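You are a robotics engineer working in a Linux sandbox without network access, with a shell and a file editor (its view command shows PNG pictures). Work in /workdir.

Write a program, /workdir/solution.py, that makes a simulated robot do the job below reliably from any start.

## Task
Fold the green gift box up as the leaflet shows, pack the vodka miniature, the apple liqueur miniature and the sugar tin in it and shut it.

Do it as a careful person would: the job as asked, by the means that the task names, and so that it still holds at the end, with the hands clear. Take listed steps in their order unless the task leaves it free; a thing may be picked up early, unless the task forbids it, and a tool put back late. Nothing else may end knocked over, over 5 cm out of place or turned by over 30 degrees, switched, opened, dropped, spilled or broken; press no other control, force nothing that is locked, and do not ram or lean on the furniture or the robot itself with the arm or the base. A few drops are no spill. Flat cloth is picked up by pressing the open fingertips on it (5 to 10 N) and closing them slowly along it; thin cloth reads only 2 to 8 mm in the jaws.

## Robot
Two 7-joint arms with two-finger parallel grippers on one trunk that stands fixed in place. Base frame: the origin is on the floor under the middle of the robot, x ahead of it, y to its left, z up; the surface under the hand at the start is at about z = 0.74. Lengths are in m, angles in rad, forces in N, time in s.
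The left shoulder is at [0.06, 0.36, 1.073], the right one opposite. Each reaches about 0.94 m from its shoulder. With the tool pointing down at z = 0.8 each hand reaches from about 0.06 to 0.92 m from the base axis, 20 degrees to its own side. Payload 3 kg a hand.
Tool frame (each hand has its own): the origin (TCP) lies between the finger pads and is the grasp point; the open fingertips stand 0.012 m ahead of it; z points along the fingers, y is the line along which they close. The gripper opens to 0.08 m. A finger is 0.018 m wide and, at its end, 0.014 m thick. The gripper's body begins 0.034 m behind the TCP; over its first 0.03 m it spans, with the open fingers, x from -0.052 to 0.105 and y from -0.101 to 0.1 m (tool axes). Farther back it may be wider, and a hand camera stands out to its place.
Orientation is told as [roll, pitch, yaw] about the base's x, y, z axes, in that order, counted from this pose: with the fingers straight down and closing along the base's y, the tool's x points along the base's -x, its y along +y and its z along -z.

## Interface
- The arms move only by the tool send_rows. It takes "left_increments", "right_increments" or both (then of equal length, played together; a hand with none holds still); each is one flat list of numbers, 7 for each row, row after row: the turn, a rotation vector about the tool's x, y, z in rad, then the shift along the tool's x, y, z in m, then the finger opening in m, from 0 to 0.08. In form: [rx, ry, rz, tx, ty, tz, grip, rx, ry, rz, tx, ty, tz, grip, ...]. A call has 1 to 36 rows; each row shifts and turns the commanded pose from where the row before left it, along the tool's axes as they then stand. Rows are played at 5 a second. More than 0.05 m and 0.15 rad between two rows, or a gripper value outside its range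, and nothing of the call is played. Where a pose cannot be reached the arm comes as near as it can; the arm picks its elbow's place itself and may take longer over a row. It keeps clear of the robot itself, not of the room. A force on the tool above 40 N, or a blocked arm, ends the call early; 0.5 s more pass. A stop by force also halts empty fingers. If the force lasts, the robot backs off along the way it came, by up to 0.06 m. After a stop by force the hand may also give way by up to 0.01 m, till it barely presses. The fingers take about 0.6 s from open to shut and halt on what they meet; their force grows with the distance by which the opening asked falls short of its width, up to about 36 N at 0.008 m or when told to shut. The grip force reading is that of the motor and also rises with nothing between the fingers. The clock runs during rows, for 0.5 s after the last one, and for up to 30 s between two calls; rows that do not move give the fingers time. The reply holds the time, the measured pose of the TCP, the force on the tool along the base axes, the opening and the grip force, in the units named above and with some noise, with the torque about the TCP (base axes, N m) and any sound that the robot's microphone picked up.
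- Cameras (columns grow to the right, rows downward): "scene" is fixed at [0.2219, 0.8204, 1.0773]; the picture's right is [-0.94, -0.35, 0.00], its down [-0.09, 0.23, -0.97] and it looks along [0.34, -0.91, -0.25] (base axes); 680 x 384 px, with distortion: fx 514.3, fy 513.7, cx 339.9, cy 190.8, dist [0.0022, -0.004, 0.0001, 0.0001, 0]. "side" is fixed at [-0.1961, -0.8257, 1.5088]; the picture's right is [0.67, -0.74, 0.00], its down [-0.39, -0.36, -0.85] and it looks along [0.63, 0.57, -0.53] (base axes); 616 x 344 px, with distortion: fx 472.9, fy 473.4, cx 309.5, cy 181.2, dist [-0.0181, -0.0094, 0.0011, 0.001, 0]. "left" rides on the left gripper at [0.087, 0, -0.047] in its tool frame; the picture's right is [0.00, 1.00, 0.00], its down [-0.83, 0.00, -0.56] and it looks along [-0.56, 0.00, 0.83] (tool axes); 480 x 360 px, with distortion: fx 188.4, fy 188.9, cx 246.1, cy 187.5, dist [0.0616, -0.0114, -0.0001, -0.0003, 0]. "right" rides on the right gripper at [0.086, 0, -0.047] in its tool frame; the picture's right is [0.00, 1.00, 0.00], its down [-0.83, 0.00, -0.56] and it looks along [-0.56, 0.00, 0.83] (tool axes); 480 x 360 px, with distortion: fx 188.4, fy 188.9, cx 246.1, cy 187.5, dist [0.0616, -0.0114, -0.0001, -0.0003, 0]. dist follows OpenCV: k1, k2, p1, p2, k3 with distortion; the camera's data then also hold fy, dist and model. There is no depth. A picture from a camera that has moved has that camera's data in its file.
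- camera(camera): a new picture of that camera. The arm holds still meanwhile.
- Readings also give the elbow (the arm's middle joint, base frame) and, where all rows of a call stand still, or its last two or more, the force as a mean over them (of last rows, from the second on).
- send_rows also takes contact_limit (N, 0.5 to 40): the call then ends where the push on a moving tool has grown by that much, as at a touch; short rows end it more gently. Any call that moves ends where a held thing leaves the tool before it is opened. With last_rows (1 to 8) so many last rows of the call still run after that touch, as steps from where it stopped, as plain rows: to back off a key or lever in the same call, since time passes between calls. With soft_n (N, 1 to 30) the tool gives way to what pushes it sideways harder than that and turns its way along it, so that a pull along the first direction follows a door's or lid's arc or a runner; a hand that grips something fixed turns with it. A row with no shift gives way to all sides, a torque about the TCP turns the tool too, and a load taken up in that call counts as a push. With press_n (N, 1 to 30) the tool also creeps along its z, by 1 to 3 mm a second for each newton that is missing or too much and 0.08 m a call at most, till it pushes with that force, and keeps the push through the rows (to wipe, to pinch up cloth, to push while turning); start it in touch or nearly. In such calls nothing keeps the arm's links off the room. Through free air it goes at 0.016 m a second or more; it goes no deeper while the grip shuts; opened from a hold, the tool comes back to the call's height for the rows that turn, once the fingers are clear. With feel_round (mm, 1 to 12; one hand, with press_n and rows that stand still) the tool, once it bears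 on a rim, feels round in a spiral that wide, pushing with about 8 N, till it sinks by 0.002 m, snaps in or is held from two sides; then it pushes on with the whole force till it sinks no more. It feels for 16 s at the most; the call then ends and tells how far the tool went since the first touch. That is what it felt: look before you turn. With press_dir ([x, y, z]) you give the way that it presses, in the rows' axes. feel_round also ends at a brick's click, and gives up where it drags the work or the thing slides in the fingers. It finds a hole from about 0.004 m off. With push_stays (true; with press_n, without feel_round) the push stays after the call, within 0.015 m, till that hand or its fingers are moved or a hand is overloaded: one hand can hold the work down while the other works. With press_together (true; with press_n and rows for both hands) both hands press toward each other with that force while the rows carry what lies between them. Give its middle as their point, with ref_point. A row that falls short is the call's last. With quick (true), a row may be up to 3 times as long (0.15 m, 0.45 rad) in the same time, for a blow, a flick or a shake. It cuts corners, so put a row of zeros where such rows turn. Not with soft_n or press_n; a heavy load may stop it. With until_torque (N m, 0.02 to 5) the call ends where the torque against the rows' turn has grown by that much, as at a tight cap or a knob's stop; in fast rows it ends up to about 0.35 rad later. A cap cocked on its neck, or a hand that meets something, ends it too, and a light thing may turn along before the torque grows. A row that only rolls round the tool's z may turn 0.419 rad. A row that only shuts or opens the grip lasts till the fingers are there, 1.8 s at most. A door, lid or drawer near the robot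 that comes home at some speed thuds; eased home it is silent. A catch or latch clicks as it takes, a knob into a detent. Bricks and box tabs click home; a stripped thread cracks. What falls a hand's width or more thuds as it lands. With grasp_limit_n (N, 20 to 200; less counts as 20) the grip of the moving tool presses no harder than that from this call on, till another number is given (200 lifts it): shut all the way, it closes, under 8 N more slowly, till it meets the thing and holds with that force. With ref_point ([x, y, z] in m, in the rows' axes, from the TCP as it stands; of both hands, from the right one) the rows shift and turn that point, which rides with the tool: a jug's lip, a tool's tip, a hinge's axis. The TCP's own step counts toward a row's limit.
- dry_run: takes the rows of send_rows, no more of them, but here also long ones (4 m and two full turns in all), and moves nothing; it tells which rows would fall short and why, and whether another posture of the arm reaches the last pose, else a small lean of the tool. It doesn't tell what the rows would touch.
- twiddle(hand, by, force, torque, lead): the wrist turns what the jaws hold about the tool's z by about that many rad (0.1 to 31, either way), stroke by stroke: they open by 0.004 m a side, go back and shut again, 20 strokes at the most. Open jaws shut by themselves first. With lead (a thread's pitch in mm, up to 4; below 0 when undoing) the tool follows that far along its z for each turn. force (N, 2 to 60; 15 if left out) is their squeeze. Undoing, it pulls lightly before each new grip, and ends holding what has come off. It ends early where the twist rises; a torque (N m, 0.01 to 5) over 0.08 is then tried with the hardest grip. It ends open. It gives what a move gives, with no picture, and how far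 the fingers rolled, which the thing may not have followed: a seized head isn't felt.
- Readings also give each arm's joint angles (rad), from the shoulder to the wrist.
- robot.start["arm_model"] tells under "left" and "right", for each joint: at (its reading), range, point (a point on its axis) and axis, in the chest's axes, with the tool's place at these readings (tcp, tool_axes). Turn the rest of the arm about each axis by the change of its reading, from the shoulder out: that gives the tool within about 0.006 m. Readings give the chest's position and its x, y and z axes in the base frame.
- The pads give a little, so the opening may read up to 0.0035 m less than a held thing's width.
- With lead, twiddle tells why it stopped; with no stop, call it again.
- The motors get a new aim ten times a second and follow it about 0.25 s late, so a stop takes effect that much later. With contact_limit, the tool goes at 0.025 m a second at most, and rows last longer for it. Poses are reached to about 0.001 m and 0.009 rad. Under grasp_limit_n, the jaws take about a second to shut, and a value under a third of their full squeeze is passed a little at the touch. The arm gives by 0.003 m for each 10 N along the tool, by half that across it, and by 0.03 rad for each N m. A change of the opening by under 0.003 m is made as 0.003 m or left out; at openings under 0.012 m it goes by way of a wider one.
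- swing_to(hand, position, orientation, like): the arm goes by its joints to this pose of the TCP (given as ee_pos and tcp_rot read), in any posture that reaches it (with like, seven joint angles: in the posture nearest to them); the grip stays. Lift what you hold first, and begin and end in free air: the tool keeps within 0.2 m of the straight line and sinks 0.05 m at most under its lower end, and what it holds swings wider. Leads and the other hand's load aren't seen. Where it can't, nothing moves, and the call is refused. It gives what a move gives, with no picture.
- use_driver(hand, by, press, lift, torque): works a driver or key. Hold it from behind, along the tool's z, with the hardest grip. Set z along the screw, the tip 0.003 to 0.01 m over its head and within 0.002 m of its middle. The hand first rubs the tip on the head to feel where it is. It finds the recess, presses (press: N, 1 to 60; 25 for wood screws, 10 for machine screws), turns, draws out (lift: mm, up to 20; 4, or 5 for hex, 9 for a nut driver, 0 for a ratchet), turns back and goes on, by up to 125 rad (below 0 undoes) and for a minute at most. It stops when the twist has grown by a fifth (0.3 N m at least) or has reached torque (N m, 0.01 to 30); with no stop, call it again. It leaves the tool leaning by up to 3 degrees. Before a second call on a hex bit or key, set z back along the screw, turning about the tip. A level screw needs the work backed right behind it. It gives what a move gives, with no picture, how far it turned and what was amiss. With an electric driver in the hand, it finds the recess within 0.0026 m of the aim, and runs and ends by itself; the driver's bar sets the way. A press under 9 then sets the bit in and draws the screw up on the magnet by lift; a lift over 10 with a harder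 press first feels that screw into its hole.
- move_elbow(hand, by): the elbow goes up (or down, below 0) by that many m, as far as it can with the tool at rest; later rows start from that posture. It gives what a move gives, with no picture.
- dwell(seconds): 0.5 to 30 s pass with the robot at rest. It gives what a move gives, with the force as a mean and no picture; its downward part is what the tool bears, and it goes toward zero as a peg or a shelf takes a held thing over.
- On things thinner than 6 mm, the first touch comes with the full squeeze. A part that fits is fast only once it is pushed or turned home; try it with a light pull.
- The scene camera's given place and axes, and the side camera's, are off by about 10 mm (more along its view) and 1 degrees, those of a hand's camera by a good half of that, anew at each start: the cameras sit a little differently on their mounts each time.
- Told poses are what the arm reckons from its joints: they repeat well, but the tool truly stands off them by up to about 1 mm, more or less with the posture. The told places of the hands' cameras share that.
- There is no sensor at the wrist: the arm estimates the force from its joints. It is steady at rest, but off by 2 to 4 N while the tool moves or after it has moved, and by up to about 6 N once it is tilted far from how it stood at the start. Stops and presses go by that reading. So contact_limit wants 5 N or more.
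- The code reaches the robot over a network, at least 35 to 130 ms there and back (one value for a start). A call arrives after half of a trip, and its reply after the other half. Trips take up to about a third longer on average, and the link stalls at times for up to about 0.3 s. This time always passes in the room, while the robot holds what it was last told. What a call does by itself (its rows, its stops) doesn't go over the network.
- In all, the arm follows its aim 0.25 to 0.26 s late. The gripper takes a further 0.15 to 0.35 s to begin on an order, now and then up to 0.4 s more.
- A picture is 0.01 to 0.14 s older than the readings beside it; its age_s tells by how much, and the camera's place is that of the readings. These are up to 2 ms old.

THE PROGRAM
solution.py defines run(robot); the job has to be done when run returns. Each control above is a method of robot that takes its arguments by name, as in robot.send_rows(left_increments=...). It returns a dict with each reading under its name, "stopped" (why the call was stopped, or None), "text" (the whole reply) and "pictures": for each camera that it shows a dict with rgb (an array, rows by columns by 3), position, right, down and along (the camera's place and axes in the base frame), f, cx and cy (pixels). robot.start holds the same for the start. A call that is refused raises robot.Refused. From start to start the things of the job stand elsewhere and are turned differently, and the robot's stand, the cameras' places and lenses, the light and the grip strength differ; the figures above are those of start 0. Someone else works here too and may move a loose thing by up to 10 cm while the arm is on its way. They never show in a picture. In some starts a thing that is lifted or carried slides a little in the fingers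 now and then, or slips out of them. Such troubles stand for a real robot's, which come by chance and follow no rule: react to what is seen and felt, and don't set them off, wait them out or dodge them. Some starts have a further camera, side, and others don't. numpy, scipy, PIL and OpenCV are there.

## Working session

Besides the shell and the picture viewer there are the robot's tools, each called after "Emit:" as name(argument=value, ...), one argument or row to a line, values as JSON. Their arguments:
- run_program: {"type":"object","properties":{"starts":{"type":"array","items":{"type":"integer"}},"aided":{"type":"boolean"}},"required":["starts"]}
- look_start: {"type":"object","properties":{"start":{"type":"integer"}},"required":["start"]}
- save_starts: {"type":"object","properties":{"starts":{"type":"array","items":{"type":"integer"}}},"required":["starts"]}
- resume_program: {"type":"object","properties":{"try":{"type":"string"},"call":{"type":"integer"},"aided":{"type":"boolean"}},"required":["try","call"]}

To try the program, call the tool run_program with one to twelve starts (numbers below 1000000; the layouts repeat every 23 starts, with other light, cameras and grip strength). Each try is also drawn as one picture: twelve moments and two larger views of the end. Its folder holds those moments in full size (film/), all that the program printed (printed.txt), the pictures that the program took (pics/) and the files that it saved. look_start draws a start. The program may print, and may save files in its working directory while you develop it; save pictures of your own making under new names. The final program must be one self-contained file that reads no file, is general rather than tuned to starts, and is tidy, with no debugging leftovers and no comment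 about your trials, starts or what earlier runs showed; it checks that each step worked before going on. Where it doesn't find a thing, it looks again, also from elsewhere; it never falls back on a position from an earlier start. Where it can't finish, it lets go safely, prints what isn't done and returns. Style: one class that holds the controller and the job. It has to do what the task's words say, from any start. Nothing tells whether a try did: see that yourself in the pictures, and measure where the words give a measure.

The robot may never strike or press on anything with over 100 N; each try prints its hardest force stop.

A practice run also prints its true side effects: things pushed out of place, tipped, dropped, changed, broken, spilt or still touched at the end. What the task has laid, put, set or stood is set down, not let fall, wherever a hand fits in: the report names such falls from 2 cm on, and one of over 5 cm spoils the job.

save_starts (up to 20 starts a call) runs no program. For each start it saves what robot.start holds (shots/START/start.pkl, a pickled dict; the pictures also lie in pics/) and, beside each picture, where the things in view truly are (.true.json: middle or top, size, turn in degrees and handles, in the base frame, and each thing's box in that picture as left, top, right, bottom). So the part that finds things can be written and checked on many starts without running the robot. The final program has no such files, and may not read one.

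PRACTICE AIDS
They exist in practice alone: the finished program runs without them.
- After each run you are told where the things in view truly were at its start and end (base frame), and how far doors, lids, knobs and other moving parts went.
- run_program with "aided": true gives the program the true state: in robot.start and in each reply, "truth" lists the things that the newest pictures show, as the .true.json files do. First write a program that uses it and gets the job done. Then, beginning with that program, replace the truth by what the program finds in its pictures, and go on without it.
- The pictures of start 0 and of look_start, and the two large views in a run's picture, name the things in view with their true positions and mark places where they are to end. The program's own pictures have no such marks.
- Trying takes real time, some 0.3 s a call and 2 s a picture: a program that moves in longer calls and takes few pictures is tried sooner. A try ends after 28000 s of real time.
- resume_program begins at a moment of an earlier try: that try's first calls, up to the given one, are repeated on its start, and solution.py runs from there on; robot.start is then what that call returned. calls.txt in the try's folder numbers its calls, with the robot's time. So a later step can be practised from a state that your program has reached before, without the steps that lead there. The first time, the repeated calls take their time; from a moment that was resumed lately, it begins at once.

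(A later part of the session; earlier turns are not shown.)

View /workdir/v/m.png

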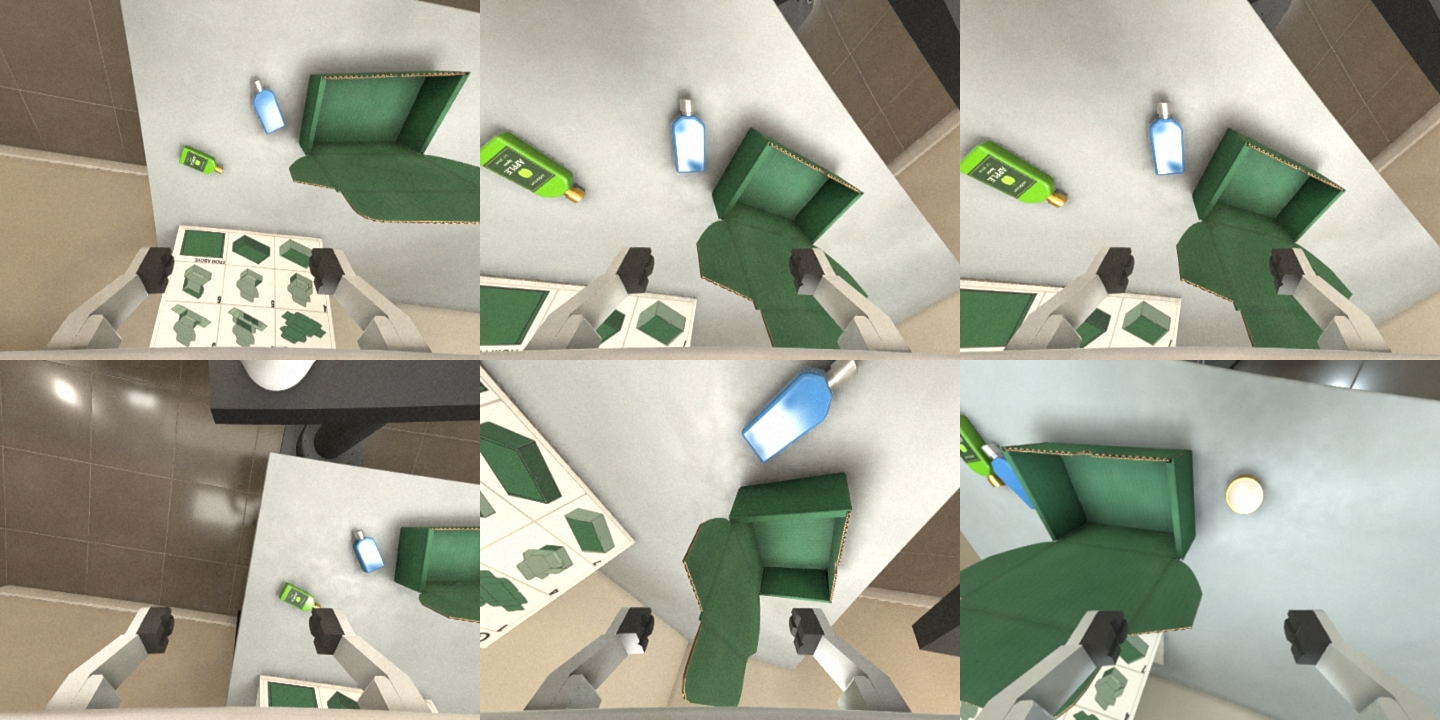

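```bash
cd /workdir && ls && wc -l dev/main.py dev/vis.py solution.py && diff dev/main_v7.py dev/main.py
```

```text
__pycache__
at.sh
dev
exp.sh
mk.sh
pics
runs
shots
solution.py
st.sh
start0
v
   837 dev/main.py
   629 dev/vis.py
  1466 solution.py
  2932 total
28a29,33
> def astride(side, lean, z=37.0):
>     """The jaws on both faces of a rolled side."""
>     return pose((side * 98.5, 0, z), ry(side * lean) @ ALONG)
> 
> 
328c333
<                 target += (wanted - self.angle(name)) / KEPT
---
>                 target += wanted - self.angle(name)
420,421c425,426
<         self.move(hand, at(-50, 100), at(-50), jaws=0)
<         self.move(hand, *[at(a) for a in steps(-40, target, 12)], speed=90)
---
>         self.move(hand, corner(side, 85, -97, 100), corner(side, 85, -97, 42), jaws=0)
>         self.move(hand, *[at(a) for a in steps(-50, target, 12)], speed=90)
508a514
>         self.seat_side(side)
512,515c518
<         def squeeze(lean, z=37.0):
<             return pose((side * 98.5, 0, z), ry(side * lean) @ ALONG)
< 
<         hand = hand_of(side)
---
>         hand, squeeze = hand_of(side), partial(astride, side)
528c531
<                 break
---
>                 return
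531,532c534,546
<         else:
<             raise Trouble(f'the tabs of the {hand} side did not click home')
---
>         raise Trouble(f'the tabs of the {hand} side did not click in')
> 
>     def seat_side(self, side):
>         """Presses the palm on a latched side, harder each time, until it has sunk home or bears a firm push."""
>         hand = hand_of(side)
>         self.move(hand, jaws=15)
>         self.move(hand, astride(side, 0), astride(side, 0, 30), speed=20)
>         proud = self.measured(hand)[2, 3]
>         for depth in (7, 9, 11, 13):
>             self.move(hand, astride(side, 0, proud - TABLE - depth), speed=15)
>             if self.measured(hand)[2, 3] < proud - 1.4 or self.state[hand + '_ft_force'][2] > 23:
>                 break
>         self.move(hand, astride(side, 0))
534c548
<         self.move(hand, shift(x=side * 60) @ squeeze(0, 142))
---
>         self.move(hand, shift(x=side * 60) @ astride(side, 0, 142))
558c572
<         fixed = {hand + ' wall': 90, hand + ' top': 82, hand + ' inner': 98, hand + ' back ear': 90, hand + ' front ear': 90}
---
>         fixed = {f'{hand} {crease}': 90 for crease in ('wall', 'top', 'inner', 'back ear', 'front ear')}
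667c681
<         self.move(hand, *detour, pose((out, -15, here[2, 3]), ALONG), pose((0.7 * out, -15, 105), ALONG), pose((0.5 * out, -15, 108), axes))
---
>         self.move(hand, *detour, pose((out, -15, here[2, 3]), ALONG), pose((0.64 * out, -15, 108), axes))
```

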